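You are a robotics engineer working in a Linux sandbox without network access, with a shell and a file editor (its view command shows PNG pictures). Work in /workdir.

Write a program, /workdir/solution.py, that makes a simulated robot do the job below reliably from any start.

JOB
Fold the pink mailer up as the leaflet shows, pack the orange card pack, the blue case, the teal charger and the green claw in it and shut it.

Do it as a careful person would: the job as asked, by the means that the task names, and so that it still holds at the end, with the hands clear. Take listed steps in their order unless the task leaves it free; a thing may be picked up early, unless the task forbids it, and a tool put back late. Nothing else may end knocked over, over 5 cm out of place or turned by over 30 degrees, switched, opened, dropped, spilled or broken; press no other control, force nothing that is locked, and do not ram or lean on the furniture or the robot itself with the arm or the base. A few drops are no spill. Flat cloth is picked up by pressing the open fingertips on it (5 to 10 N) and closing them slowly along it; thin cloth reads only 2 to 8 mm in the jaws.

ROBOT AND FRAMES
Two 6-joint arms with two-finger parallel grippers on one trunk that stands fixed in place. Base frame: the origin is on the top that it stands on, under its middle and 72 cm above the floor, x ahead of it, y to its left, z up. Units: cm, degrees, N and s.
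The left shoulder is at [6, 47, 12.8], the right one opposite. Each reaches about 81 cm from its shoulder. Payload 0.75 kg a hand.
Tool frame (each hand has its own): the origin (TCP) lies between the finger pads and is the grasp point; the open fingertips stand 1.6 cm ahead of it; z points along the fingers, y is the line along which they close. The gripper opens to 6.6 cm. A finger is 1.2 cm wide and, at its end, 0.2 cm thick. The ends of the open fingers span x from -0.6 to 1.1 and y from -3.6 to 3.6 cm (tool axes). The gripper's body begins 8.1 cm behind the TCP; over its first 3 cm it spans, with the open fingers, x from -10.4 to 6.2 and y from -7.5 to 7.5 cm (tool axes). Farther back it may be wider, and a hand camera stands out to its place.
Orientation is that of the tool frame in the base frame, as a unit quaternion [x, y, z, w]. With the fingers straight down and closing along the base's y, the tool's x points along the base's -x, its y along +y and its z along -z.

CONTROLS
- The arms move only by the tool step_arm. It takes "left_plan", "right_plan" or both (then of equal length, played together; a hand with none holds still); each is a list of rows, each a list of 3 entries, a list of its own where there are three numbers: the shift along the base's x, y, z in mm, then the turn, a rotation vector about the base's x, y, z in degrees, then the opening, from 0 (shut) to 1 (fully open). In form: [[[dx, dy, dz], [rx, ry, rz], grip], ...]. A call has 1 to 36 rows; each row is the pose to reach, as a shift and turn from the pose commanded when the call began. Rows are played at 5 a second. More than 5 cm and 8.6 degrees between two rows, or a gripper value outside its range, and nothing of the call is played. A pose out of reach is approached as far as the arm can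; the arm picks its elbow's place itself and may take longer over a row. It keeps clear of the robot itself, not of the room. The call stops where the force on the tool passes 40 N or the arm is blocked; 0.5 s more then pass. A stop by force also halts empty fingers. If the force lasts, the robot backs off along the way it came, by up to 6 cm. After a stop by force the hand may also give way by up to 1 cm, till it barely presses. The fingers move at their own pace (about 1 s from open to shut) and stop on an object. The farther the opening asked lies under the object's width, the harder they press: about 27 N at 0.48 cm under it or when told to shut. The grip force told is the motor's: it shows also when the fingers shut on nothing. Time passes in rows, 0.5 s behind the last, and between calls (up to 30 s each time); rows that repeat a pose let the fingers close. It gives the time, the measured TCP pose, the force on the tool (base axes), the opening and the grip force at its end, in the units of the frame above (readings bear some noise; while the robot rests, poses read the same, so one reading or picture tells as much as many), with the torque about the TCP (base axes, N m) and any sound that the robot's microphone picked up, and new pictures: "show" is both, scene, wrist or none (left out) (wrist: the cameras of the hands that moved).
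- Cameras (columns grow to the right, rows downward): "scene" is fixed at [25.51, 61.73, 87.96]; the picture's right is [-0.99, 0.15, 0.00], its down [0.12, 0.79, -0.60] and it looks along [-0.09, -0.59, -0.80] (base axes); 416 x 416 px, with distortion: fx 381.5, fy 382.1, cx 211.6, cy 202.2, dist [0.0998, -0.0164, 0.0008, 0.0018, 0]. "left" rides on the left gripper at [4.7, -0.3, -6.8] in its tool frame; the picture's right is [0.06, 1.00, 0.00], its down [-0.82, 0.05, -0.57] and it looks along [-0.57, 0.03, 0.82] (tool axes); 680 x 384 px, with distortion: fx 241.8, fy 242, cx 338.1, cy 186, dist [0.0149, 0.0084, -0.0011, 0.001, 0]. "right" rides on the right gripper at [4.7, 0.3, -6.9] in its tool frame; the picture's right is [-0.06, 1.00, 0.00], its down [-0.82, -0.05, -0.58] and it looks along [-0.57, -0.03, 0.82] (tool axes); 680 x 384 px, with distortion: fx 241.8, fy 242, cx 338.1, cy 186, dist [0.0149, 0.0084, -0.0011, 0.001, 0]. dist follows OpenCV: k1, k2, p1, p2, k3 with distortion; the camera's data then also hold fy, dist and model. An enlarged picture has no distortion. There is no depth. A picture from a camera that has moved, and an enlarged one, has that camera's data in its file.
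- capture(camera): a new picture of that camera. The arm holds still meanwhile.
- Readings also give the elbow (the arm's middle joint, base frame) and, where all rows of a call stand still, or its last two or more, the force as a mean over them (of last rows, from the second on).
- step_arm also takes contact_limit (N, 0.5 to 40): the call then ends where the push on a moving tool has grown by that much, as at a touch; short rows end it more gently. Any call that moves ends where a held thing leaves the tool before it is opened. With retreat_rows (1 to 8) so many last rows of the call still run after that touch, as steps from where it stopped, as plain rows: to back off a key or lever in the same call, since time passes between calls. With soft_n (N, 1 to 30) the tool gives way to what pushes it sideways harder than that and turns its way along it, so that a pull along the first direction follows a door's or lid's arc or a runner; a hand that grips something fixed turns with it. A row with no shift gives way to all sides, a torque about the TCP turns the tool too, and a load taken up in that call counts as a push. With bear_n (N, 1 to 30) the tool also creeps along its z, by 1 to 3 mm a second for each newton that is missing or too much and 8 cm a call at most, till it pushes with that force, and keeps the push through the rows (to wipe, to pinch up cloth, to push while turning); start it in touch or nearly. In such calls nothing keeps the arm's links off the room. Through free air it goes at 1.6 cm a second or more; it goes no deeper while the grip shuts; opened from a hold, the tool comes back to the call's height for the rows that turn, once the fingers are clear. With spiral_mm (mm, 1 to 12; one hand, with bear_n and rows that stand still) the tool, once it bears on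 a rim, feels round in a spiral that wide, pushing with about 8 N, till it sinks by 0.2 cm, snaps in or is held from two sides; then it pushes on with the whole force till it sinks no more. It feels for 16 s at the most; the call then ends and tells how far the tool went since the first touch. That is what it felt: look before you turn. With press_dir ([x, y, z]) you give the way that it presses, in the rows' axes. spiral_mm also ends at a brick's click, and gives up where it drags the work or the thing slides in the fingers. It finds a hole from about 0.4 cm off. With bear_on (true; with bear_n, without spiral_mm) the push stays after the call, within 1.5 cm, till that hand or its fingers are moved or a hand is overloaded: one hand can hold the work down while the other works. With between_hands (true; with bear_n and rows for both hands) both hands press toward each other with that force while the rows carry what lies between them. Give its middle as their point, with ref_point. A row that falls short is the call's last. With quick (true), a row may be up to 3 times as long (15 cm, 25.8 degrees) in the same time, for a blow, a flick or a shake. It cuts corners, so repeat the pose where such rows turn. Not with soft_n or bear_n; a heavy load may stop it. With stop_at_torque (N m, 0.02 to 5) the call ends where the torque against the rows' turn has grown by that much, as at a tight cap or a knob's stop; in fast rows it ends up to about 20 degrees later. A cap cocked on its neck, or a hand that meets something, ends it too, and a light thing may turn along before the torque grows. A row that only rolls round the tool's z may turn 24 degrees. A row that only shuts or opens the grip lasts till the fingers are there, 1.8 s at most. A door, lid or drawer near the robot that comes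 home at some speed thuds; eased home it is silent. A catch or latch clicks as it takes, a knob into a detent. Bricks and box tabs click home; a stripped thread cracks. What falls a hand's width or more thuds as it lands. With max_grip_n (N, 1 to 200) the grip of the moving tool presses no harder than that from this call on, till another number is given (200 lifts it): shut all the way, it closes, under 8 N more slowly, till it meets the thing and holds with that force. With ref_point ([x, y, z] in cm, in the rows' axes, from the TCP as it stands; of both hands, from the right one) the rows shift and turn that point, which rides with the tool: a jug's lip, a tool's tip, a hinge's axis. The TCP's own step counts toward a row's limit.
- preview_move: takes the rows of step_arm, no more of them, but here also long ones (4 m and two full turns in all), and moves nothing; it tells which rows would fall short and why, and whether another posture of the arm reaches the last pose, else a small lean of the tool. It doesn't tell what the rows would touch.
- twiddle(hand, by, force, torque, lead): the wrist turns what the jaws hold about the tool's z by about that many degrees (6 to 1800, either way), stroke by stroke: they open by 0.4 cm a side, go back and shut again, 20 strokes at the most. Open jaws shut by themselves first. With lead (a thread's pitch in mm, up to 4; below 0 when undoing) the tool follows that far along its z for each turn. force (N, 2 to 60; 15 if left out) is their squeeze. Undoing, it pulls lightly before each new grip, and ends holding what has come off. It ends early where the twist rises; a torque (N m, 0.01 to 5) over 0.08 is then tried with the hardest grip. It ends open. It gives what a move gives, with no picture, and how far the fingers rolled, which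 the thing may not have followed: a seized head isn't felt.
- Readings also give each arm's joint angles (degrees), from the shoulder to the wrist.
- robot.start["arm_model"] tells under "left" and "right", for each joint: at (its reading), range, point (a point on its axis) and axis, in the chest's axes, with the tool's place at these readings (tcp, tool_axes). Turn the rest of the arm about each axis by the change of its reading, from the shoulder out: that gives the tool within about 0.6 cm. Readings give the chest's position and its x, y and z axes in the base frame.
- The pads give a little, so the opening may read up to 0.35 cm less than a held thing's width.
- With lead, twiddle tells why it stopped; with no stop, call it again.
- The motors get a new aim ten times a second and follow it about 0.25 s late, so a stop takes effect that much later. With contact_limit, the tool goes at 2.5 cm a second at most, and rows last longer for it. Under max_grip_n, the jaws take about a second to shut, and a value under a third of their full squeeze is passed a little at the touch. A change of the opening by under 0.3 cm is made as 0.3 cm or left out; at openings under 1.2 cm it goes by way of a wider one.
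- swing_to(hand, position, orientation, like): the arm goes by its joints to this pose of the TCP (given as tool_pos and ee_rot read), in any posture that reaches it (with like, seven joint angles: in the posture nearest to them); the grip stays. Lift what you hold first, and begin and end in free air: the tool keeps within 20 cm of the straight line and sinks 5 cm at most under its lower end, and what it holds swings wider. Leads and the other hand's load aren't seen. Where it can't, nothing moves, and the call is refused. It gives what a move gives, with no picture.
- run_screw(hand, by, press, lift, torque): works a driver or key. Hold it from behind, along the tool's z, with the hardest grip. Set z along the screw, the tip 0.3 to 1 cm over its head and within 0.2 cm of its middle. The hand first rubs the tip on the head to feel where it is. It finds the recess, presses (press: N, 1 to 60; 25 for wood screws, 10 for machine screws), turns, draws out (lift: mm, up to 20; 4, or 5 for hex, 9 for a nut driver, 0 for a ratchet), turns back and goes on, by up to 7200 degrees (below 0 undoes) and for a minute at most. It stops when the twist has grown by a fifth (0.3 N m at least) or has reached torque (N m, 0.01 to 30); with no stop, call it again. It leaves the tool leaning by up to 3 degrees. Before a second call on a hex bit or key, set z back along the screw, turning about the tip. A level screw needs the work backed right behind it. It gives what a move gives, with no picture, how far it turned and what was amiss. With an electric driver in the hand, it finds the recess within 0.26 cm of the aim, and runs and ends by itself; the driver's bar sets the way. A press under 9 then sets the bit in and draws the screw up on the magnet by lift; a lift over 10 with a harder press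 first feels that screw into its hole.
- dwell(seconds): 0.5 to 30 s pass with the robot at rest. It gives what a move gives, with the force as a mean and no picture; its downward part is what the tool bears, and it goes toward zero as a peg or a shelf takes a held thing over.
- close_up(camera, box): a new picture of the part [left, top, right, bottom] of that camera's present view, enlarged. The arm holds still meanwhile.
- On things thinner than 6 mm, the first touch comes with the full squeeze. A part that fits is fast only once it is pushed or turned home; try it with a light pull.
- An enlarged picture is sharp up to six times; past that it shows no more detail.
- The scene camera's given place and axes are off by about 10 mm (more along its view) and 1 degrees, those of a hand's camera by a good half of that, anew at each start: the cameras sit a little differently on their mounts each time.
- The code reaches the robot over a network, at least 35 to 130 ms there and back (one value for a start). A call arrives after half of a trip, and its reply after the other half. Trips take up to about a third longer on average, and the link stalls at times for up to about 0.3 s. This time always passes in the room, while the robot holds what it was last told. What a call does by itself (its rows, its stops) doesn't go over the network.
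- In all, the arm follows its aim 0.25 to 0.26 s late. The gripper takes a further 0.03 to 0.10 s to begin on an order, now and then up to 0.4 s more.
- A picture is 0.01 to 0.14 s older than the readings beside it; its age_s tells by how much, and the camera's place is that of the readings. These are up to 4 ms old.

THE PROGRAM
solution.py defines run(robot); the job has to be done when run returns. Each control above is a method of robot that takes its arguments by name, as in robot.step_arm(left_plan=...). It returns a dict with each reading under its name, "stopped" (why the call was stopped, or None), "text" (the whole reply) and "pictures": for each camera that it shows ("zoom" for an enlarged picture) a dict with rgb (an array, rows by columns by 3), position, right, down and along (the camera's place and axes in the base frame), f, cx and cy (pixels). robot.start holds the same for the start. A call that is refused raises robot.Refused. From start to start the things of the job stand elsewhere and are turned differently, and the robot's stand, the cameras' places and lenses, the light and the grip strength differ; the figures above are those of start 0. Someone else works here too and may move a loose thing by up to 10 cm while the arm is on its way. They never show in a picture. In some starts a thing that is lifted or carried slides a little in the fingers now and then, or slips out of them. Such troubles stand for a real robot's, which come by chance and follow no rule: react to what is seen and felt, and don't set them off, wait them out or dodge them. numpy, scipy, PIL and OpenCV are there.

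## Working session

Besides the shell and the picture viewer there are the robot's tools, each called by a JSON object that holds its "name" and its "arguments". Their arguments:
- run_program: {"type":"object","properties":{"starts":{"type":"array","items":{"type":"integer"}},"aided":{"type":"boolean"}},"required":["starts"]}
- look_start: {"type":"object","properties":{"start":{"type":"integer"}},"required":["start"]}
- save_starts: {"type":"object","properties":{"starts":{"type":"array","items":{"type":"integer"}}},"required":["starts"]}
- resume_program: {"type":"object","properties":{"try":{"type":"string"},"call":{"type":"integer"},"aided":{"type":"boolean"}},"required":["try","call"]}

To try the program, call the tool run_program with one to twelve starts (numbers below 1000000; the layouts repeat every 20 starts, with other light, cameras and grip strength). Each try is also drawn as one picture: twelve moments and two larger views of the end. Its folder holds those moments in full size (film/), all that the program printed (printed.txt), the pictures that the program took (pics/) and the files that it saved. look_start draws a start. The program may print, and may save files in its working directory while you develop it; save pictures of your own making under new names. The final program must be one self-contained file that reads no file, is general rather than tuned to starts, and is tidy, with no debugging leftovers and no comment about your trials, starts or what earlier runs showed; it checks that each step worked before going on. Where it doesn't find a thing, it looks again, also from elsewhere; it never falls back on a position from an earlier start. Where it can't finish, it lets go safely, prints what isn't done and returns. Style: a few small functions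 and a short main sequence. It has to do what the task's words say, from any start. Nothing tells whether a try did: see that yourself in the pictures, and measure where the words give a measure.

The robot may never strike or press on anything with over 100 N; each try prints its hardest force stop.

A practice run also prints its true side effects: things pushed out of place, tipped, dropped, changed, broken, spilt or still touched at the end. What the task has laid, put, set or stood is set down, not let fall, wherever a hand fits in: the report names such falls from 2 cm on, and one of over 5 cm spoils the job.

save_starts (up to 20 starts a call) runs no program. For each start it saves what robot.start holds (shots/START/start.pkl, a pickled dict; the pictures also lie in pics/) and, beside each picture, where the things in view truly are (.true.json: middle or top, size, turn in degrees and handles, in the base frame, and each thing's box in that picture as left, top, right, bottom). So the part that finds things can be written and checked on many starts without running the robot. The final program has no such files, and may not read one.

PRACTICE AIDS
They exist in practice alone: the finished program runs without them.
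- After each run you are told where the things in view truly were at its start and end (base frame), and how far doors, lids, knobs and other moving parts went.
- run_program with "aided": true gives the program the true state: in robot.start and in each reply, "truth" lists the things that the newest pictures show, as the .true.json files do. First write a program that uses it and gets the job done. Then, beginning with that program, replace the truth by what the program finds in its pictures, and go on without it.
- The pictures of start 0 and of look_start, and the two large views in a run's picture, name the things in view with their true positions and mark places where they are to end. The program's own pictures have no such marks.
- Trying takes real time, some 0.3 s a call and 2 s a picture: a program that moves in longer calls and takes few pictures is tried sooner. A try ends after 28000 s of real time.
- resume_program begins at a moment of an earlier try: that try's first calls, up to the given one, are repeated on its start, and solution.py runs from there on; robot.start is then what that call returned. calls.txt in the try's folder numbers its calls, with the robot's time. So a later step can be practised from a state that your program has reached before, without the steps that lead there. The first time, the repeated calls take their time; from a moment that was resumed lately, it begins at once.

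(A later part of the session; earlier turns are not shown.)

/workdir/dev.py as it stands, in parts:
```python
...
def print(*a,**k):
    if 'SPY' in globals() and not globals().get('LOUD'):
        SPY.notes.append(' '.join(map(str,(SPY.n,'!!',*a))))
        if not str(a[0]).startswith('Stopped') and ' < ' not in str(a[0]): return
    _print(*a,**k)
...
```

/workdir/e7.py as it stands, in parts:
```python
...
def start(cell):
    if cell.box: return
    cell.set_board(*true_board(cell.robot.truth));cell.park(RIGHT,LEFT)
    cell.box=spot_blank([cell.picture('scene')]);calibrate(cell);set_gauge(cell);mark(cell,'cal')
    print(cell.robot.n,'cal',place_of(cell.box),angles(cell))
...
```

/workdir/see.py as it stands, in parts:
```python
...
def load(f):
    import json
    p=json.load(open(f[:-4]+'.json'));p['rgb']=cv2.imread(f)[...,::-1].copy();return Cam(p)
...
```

```bash
cd /workdir && python3 -c "
import pickle,numpy as np
for n in list(range(20))+[222]:
    s=pickle.load(open(f'shots/{n}/start.pkl','rb'))
    print(n,s['left_tool_pos'],s['left_joint angles'],s['right_tool_pos'],s['right_joint angles'])
"; ls runs/052_start222/film; cat dev.py; cat e0.py; cat src/h_job.py
```

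```text
0 [33.55, 37.61, 30.22] [18.9, -11.2, 0.0, 88.0, -0.1, 103.6, 18.8] [39.62, -46.92, 20.47] [0.1, -3.8, 0.0, 99.0, 0.1, 85.5, 0.1]
1 [33.68, 11.12, 20.69] [52.4, 19.4, 0.0, 67.7, -0.1, 93.6, 52.4] [26.8, -11.02, 20.8] [60.0, 11.4, 0.0, 79.1, 0.0, 90.1, 59.8]
2 [28.41, 36.59, 29.26] [25.0, -19.6, 0.0, 97.8, -0.1, 102.4, 24.9] [39.61, -47.04, 20.52] [0.0, -3.9, 0.0, 99.0, -0.1, 85.5, -0.2]
3 [36.61, 38.82, 25.74] [15.1, -7.5, 0.0, 92.9, -0.1, 95.2, 15.0] [39.59, -47.02, 20.44] [0.0, -3.9, 0.0, 99.1, -0.1, 85.4, -0.1]
4 [35.09, 5.07, 20.61] [55.3, 34.8, 0.0, 42.6, 0.0, 103.5, 55.1] [34.97, -22.92, 20.8] [39.7, 3.8, 0.0, 89.2, 0.1, 87.6, 39.6]
5 [34.03, 9.98, 20.71] [52.9, 22.0, 0.0, 63.7, 0.0, 95.1, 52.8] [37.78, -24.91, 20.82] [34.8, 5.7, 0.0, 86.7, 0.0, 88.2, 34.7]
6 [34.34, 8.77, 24.23] [53.4, 26.6, 0.0, 49.4, 0.0, 104.8, 53.4] [26.78, -11.05, 20.71] [60.0, 11.4, 0.0, 79.2, 0.0, 90.1, 59.8]
7 [34.23, 9.18, 20.69] [53.3, 23.9, 0.0, 60.7, 0.0, 96.2, 53.1] [30.36, -18.23, 23.97] [49.8, 3.8, 0.0, 83.1, 0.0, 93.7, 49.6]
8 [28.87, 38.66, 25.84] [20.1, -21.3, 0.0, 105.8, -0.1, 96.0, 19.9] [39.56, -47.0, 20.38] [0.1, -3.8, 0.0, 99.1, -0.1, 85.5, 0.1]
9 [35.36, 2.5, 20.49] [56.6, 46.5, 0.0, 21.3, 0.0, 113.1, 56.5] [30.14, -18.57, 29.97] [49.7, 5.0, 0.0, 70.0, 0.0, 105.7, 49.6]
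10 [29.57, 43.44, 26.55] [8.7, -22.2, 0.0, 105.1, -0.1, 97.5, 8.6] [39.57, -47.1, 20.49] [-0.1, -3.9, 0.0, 99.1, -0.2, 85.5, -0.2]
11 [34.05, 9.72, 20.66] [53.0, 22.7, 0.0, 62.7, 0.0, 95.5, 52.9] [29.7, -19.26, 27.37] [49.5, 2.1, 0.0, 78.8, 0.0, 99.6, 49.4]
12 [31.17, 36.89, 25.13] [22.0, -16.2, 0.0, 102.6, -0.1, 94.0, 21.9] [39.58, -47.07, 20.41] [-0.1, -3.8, 0.0, 99.1, -0.1, 85.5, -0.1]
13 [32.9, 13.19, 20.83] [51.5, 14.7, 0.0, 74.4, 0.1, 91.4, 51.4] [26.8, -11.11, 20.81] [59.9, 11.2, 0.0, 79.3, 0.0, 90.1, 59.8]
14 [34.85, 6.54, 20.61] [54.5, 30.5, 0.0, 50.0, 0.1, 100.3, 54.4] [31.13, -16.94, 25.51] [50.1, 7.1, 0.0, 75.9, 0.0, 97.6, 50.0]
15 [26.9, 38.19, 32.27] [23.0, -21.9, 0.0, 93.7, -0.1, 108.7, 22.8] [39.57, -47.07, 20.44] [0.0, -3.9, 0.0, 99.1, -0.1, 85.4, -0.2]
16 [34.38, 8.36, 20.64] [53.7, 25.8, 0.0, 57.8, 0.1, 97.3, 53.9] [38.87, -24.09, 20.79] [34.9, 8.5, 0.0, 83.2, 0.0, 89.0, 34.7]
17 [33.04, 12.79, 22.85] [51.7, 16.0, 0.0, 68.6, 0.0, 96.2, 51.5] [29.81, -19.02, 26.4] [49.6, 2.3, 0.0, 80.4, 0.1, 97.8, 49.5]
18 [34.26, 9.02, 23.85] [53.3, 25.6, 0.0, 51.7, 0.1, 103.5, 53.1] [32.08, -15.07, 20.75] [50.8, 10.8, 0.0, 80.0, 0.0, 89.9, 50.7]
19 [34.45, 8.06, 20.63] [53.8, 26.5, 0.0, 56.6, 0.2, 97.8, 53.6] [39.83, -31.71, 26.1] [24.3, 3.1, 0.0, 79.9, 0.0, 97.6, 24.2]
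222 [35.82, 45.07, 23.53] [3.8, -11.0, 0.0, 100.8, -0.2, 90.9, 3.7] [28.93, 1.5, 20.58] [64.7, 51.4, 0.0, 11.4, 0.1, 117.8, 64.6]
00_0s.png
01_0s.png
02_6s.png
03_6s.png
04_6s.png
05_6s.png
06_12s.png
07_12s.png
08_12s.png
09_12s.png
10_13s.png
11_13s.png


# ======== development harness (not in the final program)
import pickle, base64, sys, time, traceback
np.set_printoptions(precision=2, suppress=True, linewidth=200)
class Spy:
    def __init__(s, robot, n=0):
        s.r=robot; s.start=robot.start; s.Refused=robot.Refused; s.log=[]; s.n=n; s.tag=''; s.cell=None; s.marks={}
        s.truth={t['name']:t for t in robot.start.get('truth',[])}
        s.log.append(s.strip('start',robot.start))
    def strip(s,name,r):
        e={k:v for k,v in r.items() if k!='pictures'}
        e.update(call=name,n=s.n,tag=s.tag,pictures={c:{k:v for k,v in p.items() if k!='rgb'} for c,p in (r.get('pictures') or {}).items()})
        if s.cell:
            e['aim']={h:tuple(s.cell.arms.aim[h]) for h in HANDS}; e['offset']=dict(s.cell.arms.offset); e['box']=dict(s.cell.box or {}); e['mounts']=dict(s.cell.mounts)
        return e
    def __getattr__(s,name):
        def call(**kw):
            r=getattr(s.r,name)(**kw); s.n+=1
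            for t in r.get('truth',[]): s.truth[t['name']]=t
            s.log.append(s.strip(name,r)); return r
        return call
TRUE={'front':'front wall','back':'back wall','lid':'lid','tuck':'tuck flap'}
for _n,_s in(('+','right'),('-','left')):
    TRUE.update({'outer'+_n:_s+' outer wall','top'+_n:_s+' wall top','inner'+_n:_s+' inner wall','front ear'+_n:_s+' front ear','back ear'+_n:_s+' back ear','wing'+_n:_s+' lid wing'})
def true_box(truth,box=None):
    m=truth['pink mailer']; b=dict(box or flat_box(0,0,0),x=m['centre'][0],y=m['centre'][1],yaw=m['yaw'])
    b['tipped']=m.get('tilt',0)*(m.get('tilt',0)>10)
    if box: b['yaw']+=180*round((box['yaw']-b['yaw'])/180)
    b.update({k:truth['pink mailer '+v]['now'] for k,v in TRUE.items() if 'pink mailer '+v in truth}); return b
def tag(cell,t): cell.robot.tag=t
def note(cell,*a): cell.robot.notes.append(' '.join(map(str,(cell.robot.n,*a))))
def mark(cell):
    a={k:v for k,v in vars(cell.arms).items() if k not in('robot','reading')}; a['aim']={h:tuple(v) for h,v in a['aim'].items()}
    a['reading']={k:v for k,v in cell.arms.reading.items() if k not in('pictures','truth','text')}
    c={k:v for k,v in vars(cell).items() if k not in('robot','arms','scene','furniture')}
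    cell.robot.marks[str(cell.robot.n)]=pickle.dumps(dict(n=cell.robot.n,arms=a,cell=c,scene=cell.robot.scene_meta,truth=cell.robot.truth))
_job,_init=run,Cell.__init__
def _resumed_init(cell,spy):
    st=spy.state
    if st:
        cell.arms=Arms.__new__(Arms); vars(cell.arms).update(clicks=0,last_moved=LEFT,adrift=set()); vars(cell).update(unsure=[],locked=[],packed=[])
        cell.white=dict.fromkeys([*HANDS,'scene'],1); vars(cell).update(st['cell'],setbacks=[]); cell.box.setdefault('tipped',0); vars(cell.arms).update(st["arms"]); cell.arms.adrift=set(HANDS) if cell.arms.adrift is True else cell.arms.adrift or set()
        cell.arms.aim={h:Posture(*v) for h,v in cell.arms.aim.items()}; cell.robot=cell.arms.robot=spy; spy.scene_meta=st['scene']
        cell.scene=View(dict(st['scene'],rgb=np.zeros((416,416,3))),'scene',cell.arms); spy.truth={**st['truth'],**spy.truth}
        cell.set_board(*(cell.board if hasattr(cell,'board') else true_board(spy.truth)))
    else:
        spy.scene_meta=spy.log[0]['pictures']['scene']; _init(cell,spy)
    spy.cell=cell
Cell.__init__=_resumed_init
def run(robot):
    st=pickle.loads(base64.b64decode(STATE)) if STATE else None
    spy=Spy(robot,st['n'] if st else 0);spy.state=st;spy.notes=[];spy.op='';globals()['SPY']=spy
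    try: _job(spy)
    except Enough: pass
    except Exception as e:
        print(' < '.join(f'{f.name}:{f.lineno}' for f in traceback.extract_tb(e.__traceback__)[::-1][:5]),repr(e)[:300])
    finally:
        pickle.dump(spy.log,open('log.pkl','wb')); pickle.dump(spy.marks,open('marks.pkl','wb')); open('notes.txt','w').write('\n'.join(spy.notes)+'\n')
class Enough(Exception): pass
_print=print
def print(*a,**k):
    if 'SPY' in globals() and not globals().get('LOUD'):
        SPY.notes.append(' '.join(map(str,(SPY.n,'!!',*a))))
        if not str(a[0]).startswith('Stopped') and ' < ' not in str(a[0]): return
    _print(*a,**k)
def true_board(truth):
    b=truth['small work board'];d=np.array(truth['teal charger']['centre'])-truth['orange card pack']['centre'];yaw=b['yaw']-90
    return b['centre'][0],b['centre'][1],yaw+(180 if d@turn(yaw*Z)[:,0]<0 else 0)
def short(n): return ''.join(w[0] for w in n.split())+(n[-1] if n[-1] in '+-' else n[1:2])
def items(cell):
    T=cell.robot.truth;b=true_box(T,cell.box);R=turn(b['yaw']*Z)
    return ' | '.join(n[0]+' %.1f %.1f %.1f %d t%d'%(*((np.array(T[n]['centre'])-[b['x'],b['y'],0])@R),(T[n]['yaw']-b['yaw'])%180,T[n]['tilt']) for n in THINGS if n in T)
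def wrap(f):
    old=globals()[f.__name__]
    return lambda *a,**k:f(old,*a,**k)
def compare(cell,what):
    spy=cell.robot;b=cell.box;old=vars(spy).get('old',{});spy.old=dict(b)
    if 'pink mailer' not in spy.truth: return note(cell,what,place_of(b).round(1),*[f'{short(k)}{b[k]:.0f}' for k in TRUE if abs(b[k]-old.get(k,0))>4])
    fresh={t['name'] for e in spy.log[-3:] for t in e.get('truth',[])};t=true_box(spy.truth,b)
    note(cell,what,'%.0f %.0f %.0f'%tuple(place_of(b)),'e %.1f %.1f %.0f'%tuple(place_of(b)-place_of(t)),
         *['ti%.0f(%.0f)'%(b['tipped'],t['tipped'])]*bool(b['tipped'] or t['tipped']),*[f'{short(k)}{b[k]:.0f}'+(f'({t[k]:.0f})' if 'pink mailer '+v in fresh else '(?)') for k,v in TRUE.items() if abs(b[k]-old.get(k,0))>4 or ('pink mailer '+v in fresh and abs(b[k]-t[k])>4)])
@wrap
def survey(old,cell):
    if cell.box: return
    old(cell);compare(cell,'survey');mark(cell)
    if 'small work board' in cell.robot.truth: note(cell,'board',cell.board,np.array(true_board(cell.robot.truth)))
@wrap
def look(old,cell):
    tag(cell,'')
    try: old(cell)
    finally: compare(cell,'  look')
    mark(cell)
@wrap
def glance(old,cell):
    b=cell.box
    try: old(cell)
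    finally:
        if cell.box is not b: compare(cell,'  GLANCE')
@wrap
def see_to(old,cell,step,is_done,act,**k):
    if globals().get('UNTIL') and UNTIL in step: raise Enough
    if is_done(): return
    note(cell,'==',step,'t%.0f'%cell.arms.reading['clock']);op=cell.robot.op;cell.robot.op=short(step.split(' the ')[-1])
    old(cell,step,is_done,act,**k);mark(cell);cell.robot.op=op
    if step.startswith(('pack','mak')) and 'pink mailer' in cell.robot.truth: note(cell,'  ',items(cell))
@wrap
def lock_side(old,cell,side):
    if 'outer'+SIDE[side] not in cell.locked: old(cell,side);mark(cell)
@wrap
def slide(old,cell,way):
    note(cell,'  slide','%.0f %.0f %.0f'%tuple(way[-1]));op=cell.robot.op;cell.robot.op='slide'
    try: old(cell,way)
    finally: cell.robot.op=op
@wrap
def arrange(old,cell,work):
    p=old(cell,work)
    note(cell,'  plan %.2f'%p.cost,p.worker[0],'p',[i for i,q in enumerate(work.paths) if q is p.path],'h',[i for i,q in enumerate(work.holds) if q is p.hold]);return p
@wrap
def best_drag(old,cell,goal):
    way,holds=old(cell,goal);note(cell,'  way',len(way),'%.1f'%clear_places(cell,way,[shaped(cell.box)])[1:].min(),*[h[0] for h in holds]);return way,holds
@wrap
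def put_down(old,cell,hand,path):
    note(cell,'  put',hand[0],'%.0f %.0f tilt%.0f'%(*path[3].tip[:2],np.degrees(np.arccos(-path[3].R[2,2]))));old(cell,hand,path)
    if globals().get('FAKE'): FAKE(cell,path)
_travel,_move=Cell.travel,Arms.move
def _tagged(cell,hand,*a,**k):
    tag(cell,'');_travel(cell,hand,*a,**k);tag(cell,cell.robot.op+' '+hand[0])
def _fine(arms,paths,**k):
    n=globals().get('EVERY',{}).get(arms.robot.tag[:-2],999) if len(paths)==1 else 999
    for i in range(0,len([*paths.values()][0]),n): _move(arms,{h:p[i:i+n] for h,p in paths.items()},**k)
Cell.travel,Arms.move=_tagged,_fine



# ---------------------------------------------------------------- the job

def see_to(cell, step, is_done, act, tries=8):
    """Act until the step is seen to be done; after a mishap, let go and look first."""
    before, cell.setbacks = cell.setbacks, []
    while not (done := is_done()) and len(cell.setbacks) < tries:
        try:
            act()
        except Failed as failure:
            print(f'{step}: {failure}')
            cell.arms.back_off()
            look(cell)
        cell.setbacks.append(place_of(cell.box))
    cell.setbacks = before
    if not done:
        raise Failed(f'{step} did not work')


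def go_through(cell, step, work):
    """For work that leaves nothing to see: it is done once it has run to its end without a mishap."""
    done = []
    see_to(cell, step, lambda: done, lambda: done.append(perform(cell, work)))


def fold(cell, make_work, name, least):
    see_to(cell, f'folding the {name}', lambda: cell.box[name] > least, lambda: perform(cell, make_work(cell.box, name, len(cell.setbacks))))


def easier_first(cell, make_work):
    """The two sides, beginning with the one whose work is easier from where the mailer lies."""
    return sorted(SIDE, key=lambda side: difficulty(cell, make_work(side)))


def fold_walls(cell):
    """The back wall is turned up by an ear, so its ears are creased while it still lies flat."""
    fold(cell, pry_up, 'front', 16)
    fold(cell, fold_flap, 'front', 83)
    for side in easier_first(cell, lambda side: pry_up(cell.box, 'back ear' + SIDE[side], 0)):
        fold(cell, pry_up, 'back ear' + SIDE[side], 16)
        fold(cell, fold_flap, 'back ear' + SIDE[side], 80)
    fold(cell, raise_back, 'back', 28)
    for side in easier_first(cell, lambda side: fold_front_ear(cell.box, 'front ear' + SIDE[side], 0)):
        fold(cell, fold_front_ear, 'front ear' + SIDE[side], 78)


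def lock_side(cell, side):
    """Each of its two tabs clicks as it goes home."""
    def act():
        fold(cell, lift_side, 'outer' + SIDE[side], 10)
        perform(cell, lock_again(side) if is_rolled(cell.box, side) else roll_side(cell.box, side))

    clicks = cell.arms.clicks + 2
    try:
        see_to(cell, 'locking a side', lambda: cell.arms.clicks >= clicks, act)
    except Failed:
        if not is_rolled(cell.box, side):
            raise
        print('A side stays rolled, but its tabs were not heard to click.')
    square = {name + SIDE[side]: 90 for name in ('outer', 'top', 'inner', 'front ear', 'back ear')} | {'front': 88.5}
    cell.locked += square
    cell.box.update(square)
    go_through(cell, 'pressing a side home', press_rim(side))


def pack_and_make_room(cell, name):
    see_to(cell, f'packing the {name}', lambda: name in cell.packed, lambda: pack(cell, name))
    if THINGS[name].spread:
        go_through(cell, 'making room', making_room(*THINGS[name].spread))


def close_mailer(cell):
    for side in easier_first(cell, lambda side: fold_wing(cell.box, 'wing' + SIDE[side], 0)):
        fold(cell, fold_wing, 'wing' + SIDE[side], 84)
    cell.locked.remove('tuck')
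    fold(cell, fold_tuck, 'tuck', 45)
    see_to(cell, 'shutting the lid', lambda: cell.box['back'] + cell.box['lid'] > 179 - 2 * min(len(cell.setbacks), 3),
           lambda: perform(cell, shut_lid(cell.box)))


def run(robot):
    cell, to_do = Cell(robot), ['fold the mailer', *(f'pack the {name}' for name in THINGS), 'shut the mailer']
    try:
        survey(cell)
        fold_walls(cell)
        for side in easier_first(cell, lambda side: roll_side(cell.box | {'outer' + SIDE[side]: 15}, side)):
            lock_side(cell, side)
        to_do.pop(0)
        for name in THINGS:
            pack_and_make_room(cell, name)
            to_do.pop(0)
        close_mailer(cell)
    except Failed as failure:
        print(f'Stopped: {failure}. Not done: {", ".join(to_do)}.')
        cell.arms.back_off()
    for hand in HANDS:
        with suppress(Failed):
            cell.park(hand)
```

{"name": "save_starts", "arguments": {"starts": [22,42,62,82,102,142,212,213,214,215,216,217,218,219,220,221,223]}}

```text
shots/22: start.pkl, pics/000_scene.true.json, pics/000_right.true.json, pics/000_left.true.json
shots/42: start.pkl, pics/000_scene.true.json, pics/000_right.true.json, pics/000_left.true.json
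shots/62: start.pkl, pics/000_scene.true.json, pics/000_right.true.json, pics/000_left.true.json
shots/82: start.pkl, pics/000_scene.true.json, pics/000_right.true.json, pics/000_left.true.json
shots/102: start.pkl, pics/000_scene.true.json, pics/000_right.true.json, pics/000_left.true.json
shots/142: start.pkl, pics/000_scene.true.json, pics/000_right.true.json, pics/000_left.true.json
shots/212: start.pkl, pics/000_scene.true.json, pics/000_right.true.json, pics/000_left.true.json
shots/213: start.pkl, pics/000_scene.true.json, pics/000_right.true.json, pics/000_left.true.json
shots/214: start.pkl, pics/000_scene.true.json, pics/000_right.true.json, pics/000_left.true.json
shots/215: start.pkl, pics/000_scene.true.json, pics/000_right.true.json, pics/000_left.true.json
shots/216: start.pkl, pics/000_scene.true.json, pics/000_right.true.json, pics/000_left.true.json
shots/217: start.pkl, pics/000_scene.true.json, pics/000_right.true.json, pics/000_left.true.json
shots/218: start.pkl, pics/000_scene.true.json, pics/000_right.true.json, pics/000_left.true.json
shots/219: start.pkl, pics/000_scene.true.json, pics/000_right.true.json, pics/000_left.true.json
shots/220: start.pkl, pics/000_scene.true.json, pics/000_right.true.json, pics/000_left.true.json
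shots/221: start.pkl, pics/000_scene.true.json, pics/000_right.true.json, pics/000_left.true.json
shots/223: start.pkl, pics/000_scene.true.json, pics/000_right.true.json, pics/000_left.true.json
```

```bash
cd /workdir && python3 -c "
import pickle,numpy as np,os,json
for n in sorted(map(int,os.listdir('shots')),key=lambda n:(n%20,n)):
    s=pickle.load(open(f'shots/{n}/start.pkl','rb'))
    t=json.load(open(f'shots/{n}/pics/000_scene.true.json'))
    t=t if isinstance(t,list) else t.get('things',t)
    d={x['name']:x for x in t}
    f=lambda k:(np.round(d[k]['centre'][:2]).astype(int).tolist(),round(d[k]['yaw'])) if k in d else None
    print(n,'M',f('pink mailer'),'B',f('small work board'),'cam',np.round(s['pictures']['scene']['position']).astype(int).tolist(),'elb',s['left_joint angles'][3],s['right_joint angles'][3])
"
```

```text
0 M ([19, -2], 53) B ([19, 32], 90) cam [26, 62, 88] elb 88.0 99.0
220 M ([19, -2], 53) B ([19, 32], 90) cam [51, -46, 95] elb 93.2 99.0
1 M ([22, -15], 46) B ([44, 10], 45) cam [96, 1, 120] elb 67.7 79.1
221 M ([22, -15], 46) B ([44, 10], 45) cam [92, -7, 77] elb 67.0 76.3
2 M ([19, -8], 117) B ([14, 28], 90) cam [73, 46, 66] elb 97.8 99.0
22 M ([19, -8], 117) B ([14, 28], 90) cam [35, -54, 95] elb 85.7 99.0
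42 M ([19, -8], 117) B ([14, 28], 90) cam [74, 45, 71] elb 107.7 99.0
62 M ([19, -8], 117) B ([14, 28], 90) cam [61, 41, 85] elb 96.3 99.0
82 M ([19, -8], 117) B ([14, 28], 90) cam [37, -57, 92] elb 91.8 99.0
102 M ([19, -8], 117) B ([14, 28], 90) cam [37, -57, 93] elb 107.5 99.0
142 M ([19, -8], 117) B ([14, 28], 90) cam [66, -76, 155] elb 106.6 31.6
222 M ([19, -8], 117) B None cam [44, -61, 124] elb 100.8 11.4
3 M ([18, -8], 113) B ([14, 28], 90) cam [75, 38, 74] elb 92.9 99.1
223 M ([18, -8], 113) B None cam [22, -83, 108] elb 84.9 30.0
4 M ([17, -26], 48) B ([40, 6], 45) cam [48, -20, 137] elb 42.6 89.2
5 M ([18, -19], 64) B ([40, 5], 43) cam [73, -2, 87] elb 63.7 86.7
6 M ([20, -19], 7) B ([44, 10], 45) cam [87, -17, 72] elb 49.4 79.2
7 M ([24, -21], 74) B ([44, 9], 48) cam [-21, -124, 123] elb 60.7 83.1
8 M ([23, -2], 111) B ([19, 32], 90) cam [87, -63, 110] elb 105.8 99.1
9 M ([14, -24], 58) B ([40, 6], 45) cam [47, -19, 136] elb 21.3 70.0
10 M ([20, -2], 107) B ([19, 32], 90) cam [64, 33, 91] elb 105.1 99.1
11 M ([22, -18], 71) B ([44, 8], 45) cam [69, 22, 86] elb 62.7 78.8
12 M ([28, -4], 85) B ([19, 32], 92) cam [48, -53, 94] elb 102.6 99.1
212 M ([28, -4], 85) B ([19, 32], 92) cam [62, -53, 83] elb 101.4 99.1
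13 M ([24, -19], 50) B ([44, 10], 45) cam [80, 18, 83] elb 74.4 79.3
213 M ([24, -19], 50) B ([44, 10], 45) cam [79, 0, 89] elb 71.2 78.7
14 M ([14, -19], 49) B ([40, 6], 45) cam [-10, -55, 86] elb 50.0 75.9
214 M ([14, -19], 49) B ([40, 6], 45) cam [-2, -134, 120] elb 43.7 79.3
15 M ([24, -5], 83) B ([19, 32], 90) cam [50, -63, 80] elb 93.7 99.1
215 M ([24, -5], 83) B ([19, 32], 90) cam [99, 57, 97] elb 96.0 99.1
16 M ([15, -21], 37) B ([40, 6], 45) cam [92, -4, 63] elb 57.8 83.2
216 M ([15, -21], 37) B ([40, 6], 45) cam [-24, -64, 73] elb 46.0 85.9
17 M ([19, -20], 31) B ([43, 9], 44) cam [96, -20, 61] elb 68.6 80.4
217 M ([19, -20], 31) B ([43, 9], 44) cam [88, -6, 75] elb 55.0 78.0
18 M ([24, -20], 20) B ([42, 12], 55) cam [37, -7, 103] elb 51.7 80.0
218 M ([24, -20], 20) B ([42, 12], 55) cam [90, 5, 71] elb 70.7 79.1
19 M ([13, -28], 59) B ([21, 14], 46) cam [99, -20, 31] elb 56.6 79.9
219 M ([13, -28], 59) B ([21, 14], 46) cam [49, -29, 133] elb 57.8 74.7
```

```bash
cd /workdir && python3 -c "
from PIL import Image,ImageDraw
import glob
ds=sorted(d for d in glob.glob('runs/052_*') if '222' not in d)
M=Image.new('RGB',(1600,1200))
for i,d in enumerate(ds):
    im=Image.open(sorted(glob.glob(d+'/film/*.png'))[-1]).convert('RGB');print(d,im.size,sorted(glob.glob(d+'/film/*.png'))[-1][-12:])
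    im.thumbnail((400,400));ImageDraw.Draw(im).text((3,3),d[-3:],fill='yellow');M.paste(im,(i%4*400,i//4*400))
M.save('m052.png')"
```

```text
runs/052_start212 (640, 400) 11_1713s.png
runs/052_start213 (640, 400) 11_1885s.png
runs/052_start214 (640, 400) 11_2034s.png
runs/052_start215 (640, 400) 11_1879s.png
runs/052_start216 (640, 400) 11_2233s.png
runs/052_start217 (640, 400) 11_1938s.png
runs/052_start218 (640, 400) 11_1756s.png
runs/052_start219 (640, 400) 11_2316s.png
runs/052_start220 (640, 400) 11_1722s.png
runs/052_start221 (640, 400) 11_1917s.png
runs/052_start223 (640, 400) 11_1771s.png
```

View /workdir/m052.png

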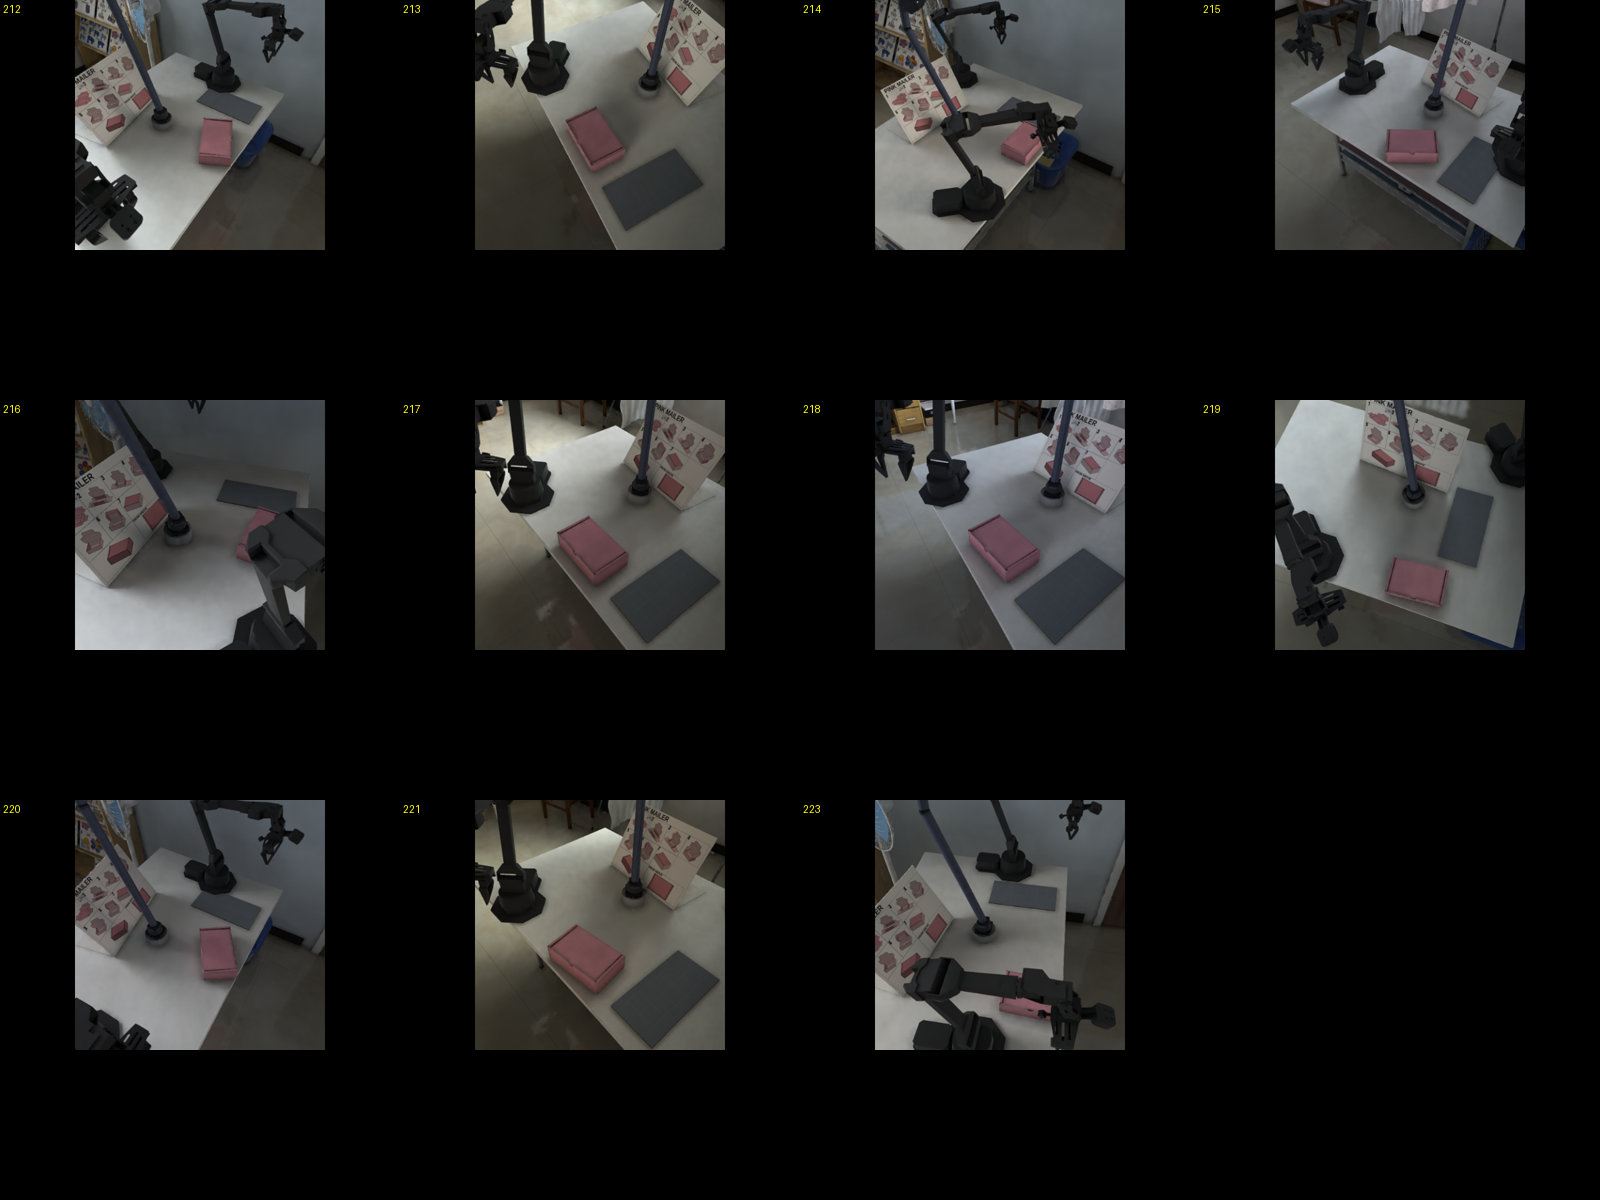

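```bash
cd /workdir && cat src/f_fold.py
```

```text
# ---------------------------------------------------------------- the folds

END = {name: END_X if 'inner' in name else float((panel.outline @ panel.outward[:2]).max()) for name, panel in PANELS.items()}
SETTING_TIME = 9        # seconds for which a crease is held; it then springs back to about 0.6 of that angle
CREASE_TORQUE = .9      # N cm for each cm of crease
OVERFOLD = 150         # leaves a crease square
TIPPED = 13             # tipped over its back edge by this much, the mailer has its sides off the table
ROLLS = 0, -90, 90

# Flaps that have to be pried off the table: where along the crease, how hard the finger butts them,
# spots in line with that push at which the blank is held, and more spots for the fold.
Flap = namedtuple('Flap', 'offset push spots more_spots')
FLAPS = {'front': Flap(2.5, 12, [(2.5, -1), (2.5, 2)], [(-3, 2), (7, 2)]),
         **{'back ear' + n: Flap(9.2, 10, [(2 * s, 9.2), (-3 * s, 9.2)], [(-5 * s, 1), (-5 * s, 17)]) for s, n in SIDE.items()}}


class Crease:
    """Polar coordinates round a panel's crease, at an offset along it. Angle 0 is the panel unfolded."""

    def __init__(self, shape, name, offset=0):
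        panel = PANELS[name]
        R, shift = frame_of(shape, panel.parent)
        axis = abs(np.cross(panel.outward, Z))
        self.out, self.up = R @ panel.outward, R @ Z
        self.point = R @ (panel.crease + offset * axis) + shift
        self.length = END[name] - panel.crease @ panel.outward
        self.torque = CREASE_TORQUE * np.ptp(panel.outline @ axis[:2])
        self.edge = self.at(self.length, shape[name])

    def way(self, angle):
        return cos(angle) * self.out + sin(angle) * self.up

    def at(self, radius, angle):
        """A point on the outside of the panel."""
        return self.point + radius * self.way(angle) + CARD / 2 * self.way(angle - 90)

    def polar(self, point):
        out, up = (point - self.point) @ self.out, (point - self.point) @ self.up
        return np.hypot(out, up), np.degrees(np.arctan2(up, out))

    def resistance(self, radius, angle):
        return self.torque / radius * self.way(angle + 90)

    def tool(self, angle, flip, swing=0):
        """Axes of a hand that comes from this angle; the finger `flip` is ahead of the other as the panel folds."""
        y, z = flip * self.way(angle + 90), -self.way(angle)
        return turn(swing * self.up) @ np.transpose([np.cross(y, z), y, z])


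def side_of(name):
    return 1 if name.endswith('+') else -1


def finger(which, point, R, gap=OPEN, **how):
    """The pose that puts the end of one finger (1 or -1 along the tool's y) at the point."""
    return Pose(point - which * R[:, 1] * gap / 2, R, gap, **how)


def arc(*corners):
    """Small steps from one (radius, angle) to the next."""
    return [point for a, b in zip(corners, corners[1:]) for point in np.linspace(a, b, 2 + int(abs(a[1] - b[1]) / 14))[1:]]


def feel_for_table(arms, hand, path):
    """Go down to the path's second pose in small steps till the finger meets the table, and follow the path at that height."""
    arms.follow(hand, path[:1])
    for height in np.arange(.3, -.4, -.15):
        before = arms.pose(hand).tip[2]
        arms.follow(hand, [Pose(path[1].tip + height * Z, *path[1][1:3], step=CREEP)])
        if (sunk := before - arms.pose(hand).tip[2]) < .06:
            break
    arms.follow(hand, [pose._replace(tip=pose.tip + np.clip(height + .05 - sunk, -.15, .25) * Z) for pose in path[1:]])


def pry_up(box, flap, attempt):
    """The lower finger butts the flat flap and lifts it by friction. It stays ajar, so the second time the finger goes under."""
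    offset, push, spots, _ = FLAPS[flap]
    crease, paths, push = Crease(shaped(box, {flap: 0}), flap, offset), [], push + 1.5 * min(attempt, 3)
    edge, out, length = crease.edge, crease.out, crease.length
    for flip, steep in product(FLIPS, (42, 49, 56)):
        R = crease.tool(steep, flip)
        corner = .18 * cos(steep) * Z

        def butt(depth, force):
            return ([finger(-flip, edge + 1.6 * out + 3 * Z, R), finger(-flip, edge + .7 * out + .7 * Z, R)]
                    + [finger(-flip, edge + corner + ahead * out, R, force=-down * Z - inward * out, step=CREEP)
                       for ahead, down, inward in ((.5, 4, 0), (-.15, 4, 4), (-depth, 4, force), (-depth, 1, force), (-depth, 1, force))])

        path = butt(.15, push)
        path += [finger(-flip, crease.at(length - .15, a) + corner, R, step=.25,
                        force=crease.resistance(6, a) * min(1, a / 14) - push * crease.way(a)) for a in (4, 14, 28, 26, 26, 26)]
        path += [finger(-flip, crease.at(length + 1, 26), R)] + butt(.8, 5)
        paths.append(path + raising(crease, length - 1.2, -flip, R))
    return Work(paths, presses(*spots, brace=3.5 * out), [{flap: angle} for angle in (12, 30, 60)], {flap: 23},
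                drawbacks=[0, .05, .5] * 2, stroke=feel_for_table)        # a steep finger tends to slip off


def raising(crease, radius, which, R):
    """Poses in which a finger that is under a flap turns it half up and leaves it."""
    return ([finger(which, crease.at(r, a) + .1 * Z, R, force=crease.resistance(r, a)) for r, a in arc((radius, 0), (radius, 100 / radius), (radius, 58))]
            + [finger(which, crease.at(crease.length + 2.5, 58 - 150 / crease.length), R)])


def tip_and_lift(arms, hand, path):
    """The hand that holds the front wall tips the mailer over its back edge while the other's finger goes under the side."""
    down = arms.aimed(OTHER[hand])
    backward = down.R[:, 1] * np.sign(down.R[:, 1] @ (path[0].tip - down.tip))
    edge, tipping = (down.tip + 2 * WALL_Y * backward) * [1, 1, 0], turn(TIPPED * np.cross(Z, backward))
    level = down._replace(force=0 * Z, step=SLOW)
    arms.follow(OTHER[hand], [level, level._replace(tip=edge + tipping @ (down.tip - edge), R=tipping @ down.R)])
    arms.follow(hand, path[:2])
    arms.follow(OTHER[hand], [level, down])
    arms.follow(hand, path[2:])


def lift_side(box, name, attempt):
    crease, paths = Crease(shaped(box), name, -4), []
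    crease.length = END_X - OUTER_X
    for flip, steep in product(FLIPS, (42, 49, 56)):
        R = crease.tool(steep, flip)
        path = [finger(-flip, crease.at(crease.length + out, 0) + up * Z, R, step=SLOW) for out, up in ((2, 4), (1.2, .5), (-1.4, .5))]
        paths.append(path + raising(crease, crease.length - 1.9, -flip, R))
    return Work(paths, [bearing_down(hold, 9) for hold in holding_front(box, (-3, 3), 90)],
                [{'tipped': TIPPED}, *({name: angle} for angle in (10, 30, 60))], {name: 17}, drawbacks=[0, .05, .2] * 2, stroke=tip_and_lift)


def entry(crease, edge, overlap, R):
    """Poses that bring the shut fingers in behind a free edge, and the radius and angle at which they end."""
    radius, angle = crease.polar(edge)
    angle = max(angle - 200 / radius, 35 / radius)
    return [Pose(crease.at(radius + beyond, angle), R, 0) for beyond in (4, -overlap)], (radius - overlap, angle)


def fold_flap(box, flap, attempt):
    """Push a lifted flap over from behind."""
    offset, _, spots, more_spots = FLAPS[flap]
    crease, paths, overfold = Crease(shaped(box), flap, offset), [], OVERFOLD - 2 * (flap == 'front') + 2 * attempt
    for roll, swing in product(ROLLS, (0, -25, 25, -50, 50)):
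        def tool(angle):
            return pointing(bearing_of(-crease.out) + swing, np.interp(angle, [100, 130], [38, 25]) + abs(swing) / 5, roll)

        path, start = entry(crease, crease.edge, crease.length - 5, tool(0))
        path += [Pose(crease.at(r, a), tool(a), 0, crease.resistance(r, a)) for r, a in arc(start, (5, 128))]
        path += [Pose(crease.at(5, overfold), tool(overfold), 0, 6 * crease.resistance(5, overfold), CREEP, SETTING_TIME)]
        paths.append(path + [Pose(crease.at(r, a), tool(a), 0) for r, a in ((5, 120), (5.5, 85), (9, 55))])
    splayed = {'front ear' + n: -18 for n in SIDE.values() if flap == 'front'}
    return Work(paths, presses(spots[1], *more_spots), [{flap: angle} for angle in (45, 90, 120, overfold)], {flap: 89} | splayed)


def pulling_up(box, side, angle, leans, force):
    """Paths on which a hand takes a back ear and turns the back wall up by it, bearing down with this force."""
    paths = []
    for lean, flip in product(leans, FLIPS):
        def grip(wall):
            shape = shaped(box, {'back': wall, 'back ear' + SIDE[side]: 90})
            return pinch(shape, 'back ear' + SIDE[side], (14 * side, 9.8), side * (angle - lean), flip)

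        paths.append(grip(box['back']) + [grip(wall)[-1]._replace(force=-force * Z, step=SLOW) for wall in np.linspace(box['back'], angle, 6)])
    return paths


def raise_back(box, name, attempt):
    """The higher the wall comes to rest, the less the lid's weight can tip the mailer."""
    paths, drawbacks = [], []
    for side, angle in product(SIDE, (90, 80)):
        for path in pulling_up(box, side, angle, (12, 25, 40, 55), 5):
            half = path[-4]._replace(force=0 * Z)
            paths.append(path + [path[-1]._replace(pause=SETTING_TIME), half, half._replace(gap=4), Pose(half.tip - 6 * half.R[:, 2], half.R, 4)])
            drawbacks.append((90 - angle) / 25)
    return Work(paths, presses((-6, -1), (6, -1)), [{name: angle} for angle in range(10, 91, 16)], {name: HALF_UP}, drawbacks=drawbacks)


def bearing_down(path, force=HOLD_FORCE):
    return path + [path[-1]._replace(force=-force * Z)]


def holding_back(box, side):
    """The wall is kept just short of upright, or a side that is rolled would land on it."""
    return pulling_up(box, side, 87.5, (15, 28, 40), 10)


def sweeps(crease, start, overfold, tilts):
    """Paths on which the shut fingers sweep a panel round its upright crease."""
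    paths, radius = [], crease.length - 1.4
    for tilt, roll in product(tilts, ROLLS):
        def pose(r, angle, **how):
            R = pointing(bearing_of(-crease.way(np.clip(angle - 40, -25, 40))), tilt, roll)
            return Pose(crease.at(r, angle) + .3 * crease.way(angle - 90), R, 0, **how)

        path = [pose(radius + 4.5, start - 28), pose(radius, start - 28)]
        path += [pose(r, a, force=crease.resistance(r, a)) for r, a in arc((radius, start - 28), (radius, overfold - 12))]
        path += [pose(radius, overfold, force=6 * crease.way(overfold + 90), step=SLOW, pause=SETTING_TIME)]
        paths.append(path + [pose(radius, 115), pose(radius, 80), pose(radius + 3, 45)])
    return paths


def holding_front(box, offsets, angle):
    """Holds on the front wall that bring it to this angle."""
    return [pinch(shaped(box), 'front', (x, -10.3), slant, flip) + pinch(shaped(box, {'front': angle}), 'front', (x, -10.3), slant, flip)[-1:]
            for x, slant, flip in product(offsets, (0, -20, 20, -40, 40), FLIPS)]


def fold_front_ear(box, name, attempt):
    side, overfold = side_of(name), OVERFOLD - 3 + 3 * attempt
    crease = Crease(shaped(box, {'front': 89}), name, -9.6)
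    return Work(sweeps(crease, box[name], overfold, (25, 42)), [bearing_down(hold) for hold in holding_front(box, [-5.5 * side], 90)],
                [{name: angle} for angle in (45, 90, 120, overfold)], {name: 89})


def locking(side, R):
    """The poses in which a rolled side is squeezed and left."""
    return [Pose(np.array([EAR_X * side, -1, z]), R, gap, step=SLOW) for z, gap in ((1.9, 0), (10, 2.4))]


def roll_and_lock(arms, hand, path):
    """After the roll, squeeze the side flat and bear down on it till its tabs click into their slots."""
    def here(force=0, **how):
        return [foot._replace(tip=np.r_[foot.tip[:2], arms.pose(hand).tip[2]], force=force * Z, **how)] * 5

    (*roll, foot, away), clicks = path, arms.clicks + 2
    arms.follow(hand, roll)
    for squeeze in 200, 200, 10, 200:
        arms.follow(hand, here(2, squeeze=squeeze))
        if arms.pose(hand).gap > 2.3:
            raise Failed('the inner wall has caught on something')
        push = 11
        for ease in squeeze, squeeze, squeeze, 8, 5:
            if arms.clicks < clicks and arms.pose(hand).gap < 1.1 and arms.pose(hand).tip[2] > 1:
                arms.follow(hand, here(-push, squeeze=ease))
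                push += min(5, 31 - np.linalg.norm(arms.reading[hand + '_wrist_force']))
        arms.follow(hand, here()[:1] + here(gap=2.4) + [foot._replace(gap=2.4)])
        if arms.clicks >= clicks:
            break
    arms.follow(hand, [away])


def roll_side(box, side):
    """The leading finger stands the side up and rolls its inner wall over the ears while the other comes to lie outside the outer wall.
    It begins close to the wall's top, so that the outer of the two creases there gives way first."""
    outer, top, inner = (name + SIDE[side] for name in ('outer', 'top', 'inner'))
    shape, paths, bend = shaped(box), [], box[top] + box[inner]
    foot, head = Crease(shape, outer, -1), Crease(shaped(box, {outer: 91}), top, -1)
    for flip, lean in product(FLIPS, (0, 12, 24)):
        def pose(angle):
            slant, radius = np.interp(angle, [90, 150, 165, 180], [-38, 6, 6, 0]), np.interp(angle, [25, 55, 100, 150, 180], [1.6, 2.2, 2.2, 4.8, 4.3])
            point = head.at(radius, angle) + head.length * head.way(min(angle, 90))
            gap = ((point - head.point) @ head.up + np.interp(angle, [60, 120], [1.4, CARD])) / cos(slant)
            return finger(flip, point, turn(-side * lean * head.up) @ head.tool(slant, flip), min(gap, OPEN),
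                          force=head.resistance(radius + 1, angle) * (angle < 150), step=SLOW)

        if bend < 50:
            path, start = entry(foot, Crease(shape, inner, -1).edge, 1.7, pose(0).R)
            path += [Pose(foot.at(r, a), pose(0).R, 0) for r, a in arc(start, foot.polar(head.at(2.4, bend)))]
        else:       # it has been rolled and has sprung open
            way = [(10, box[outer] - 6), *arc((8, box[outer] - 10), (5.5, box[outer] - 10), (5.5, 91))]
            path = [finger(-flip, foot.at(r, a), pose(0).R, 4.5) for r, a in way]
        path += [pose(angle) for angle in np.r_[np.arange(min(bend + 10, 90), 175, 10), 180]]
        paths.append(path + locking(side, path[-1].R))
    stages = [{outer: 60}, {outer: 90}, {outer: 90, top: 50}] + [{outer: 90, top: 90, inner: angle} for angle in (0, 45, 90)]
    if is_rolled(box, -side):
        return Work(paths, presses((-3 * side, 0), (-5.5 * side, 0)), stages, stages[-1], stroke=roll_and_lock)
    return Work(paths, holding_back(box, -side), stages, stages[-1], {'back': 89}, stroke=roll_and_lock)


def is_rolled(box, side):
    return box['outer' + SIDE[side]] > 80 and box['top' + SIDE[side]] + box['inner' + SIDE[side]] > 140


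def lock_again(side):
    """For a side that is rolled, but whose tabs are not home."""
    paths = [locking(side, pointing(90, tilt, roll)) for tilt, roll in product((12, 24, 36), (0, 180))]
    return Work([[Pose(path[0].tip - away * path[0].R[:, 2], path[0].R, 4) for away in (9, 0)] + path for path in paths],
                result={'outer' + SIDE[side]: 90}, stroke=roll_and_lock)


def press_rim(side):
    """Press a side's tabs right home. The fingertips lie across the rim, so that they neither slip off it nor get into a crease,
    and they meet its inner edge first."""
    rim, paths = np.array([10.3 * side, -2, 6.6]), []
    for bearing, tilt, roll in product(range(0, 360, 45), (8, 24), range(0, 360, 90)):
        if abs((R := pointing(bearing, tilt, roll))[0, 0]) > .6 and -.01 < side * R[2, 0] / R[0, 0] < .22:
            paths.append([Pose(rim + up * Z, R, 0, -force * Z, SLOW) for up, force in [(5, 0), (0, 0), (0, 4), (0, 8), *[(0, 12)] * 4, (0, 0), (5, 0)]])
    return Work(paths)


def fold_wing(box, name, attempt):
    side, overfold = side_of(name), OVERFOLD + 2 * attempt
    holds = [bearing_down(pinch(shaped(box), 'tuck', (x * side, 28), slant * side, flip), 4)
             for x, slant in [(7, 0), (7, 20), (7, 40)] + [(3, 0), (3, -25)] * (attempt > 0) for flip in FLIPS]
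    return Work(sweeps(Crease(shaped(box), name, 21), box[name], overfold, (42, 58, 74)), holds,
                [{name: angle} for angle in (45, 90, 120, overfold)], {name: 90})


def backstops(box):
    """Holds with the open fingers behind the back wall."""
    spot = Crease(shaped(box), 'back').at(5, box['back'])
    return [[Pose(spot + (away + .6 * cos(tilt)) * Y, pointing(-90, tilt, roll), OPEN, step=SLOW) for away in (3, 0)]
            for tilt, roll in product((35, 48, 60), (0, 180))]


def fold_tuck(box, name, attempt):
    """Take the tuck and turn it. It is left well short of square: its spring will keep the lid shut."""
    paths, overfold = [], 108
    for slant, flip in product((0, -20, 20), FLIPS):
        def grip(angle):
            return pinch(shaped(box, {'tuck': angle}), 'tuck', (0, 28.3), slant, flip)

        path = grip(box['tuck']) + [grip(angle)[-1] for angle in np.linspace(box['tuck'], overfold, 8)]
        path += [path[-1]._replace(pause=SETTING_TIME)] + [grip(share * overfold)[-1] for share in (.85, .7, .57)]
        paths.append(path + grip(.57 * overfold)[1::-1])
    return Work(paths, backstops(box), [{name: 50}, {name: overfold}], {name: 60})


def shut_lid(box):
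    """One finger bends the tuck in and steers it behind the front wall; then the other presses the lid down."""
    def stage(rise, tuck):
        return {'lid': 180 - box['back'] - rise, 'tuck': tuck}

    def spots(rise, tuck):
        crease = Crease(shaped(box, stage(rise, tuck)), 'tuck')
        return crease.at(3.7, tuck), crease.at(-3, 0)

    rise, paths = 180 - box['back'] - box['lid'], []
    corners = [(min(rise, r), tuck) for r, tuck in ((rise, box['tuck']), (61, 88), (44, 112), (30, 111), (19, 106))]
    way = [step for a, b in zip(corners, corners[1:]) for step in np.linspace(a, b, 4)[:-1]] + corners[-1:]
    for flip, lean in product(FLIPS, (0, -20, 20)):
        def steer(on_tuck, on_lid):
            _, ahead, up = on_lid - on_tuck
            R = pointing(90, max(0, np.degrees(np.arctan2(up, ahead))), 90 * flip) @ turn(lean * Y)
            return finger(-flip, on_tuck, R, np.hypot(ahead, up), force=3 * unit([0, WALL_Y, WALL_Y] - on_lid), step=SLOW)

        path = [steer(*spots(*step)) for step in way if rise > 20]
        R = pointing(90, 10, 90 * flip) @ turn(lean * Y)
        path += [finger(flip, spots(min(r, rise), 90)[1], R, force=-3 * Z, step=SLOW) for r in (18, 12, 6, 0)]
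        path += [finger(flip, spots(-1.5, 90)[1], R, force=-9 * Z, pause=SETTING_TIME), finger(flip, spots(0, 90)[1] + 6 * Z, R, step=SLOW)]
        paths.append([Pose(path[0].tip + 3 * Z, *path[0][1:3]), path[0]._replace(force=0 * Z)] + path[1:])
    return Work(paths, backstops(box), [stage(*step) for step in way[::2]] + [stage(0, 85)], stage(0, 89))
```

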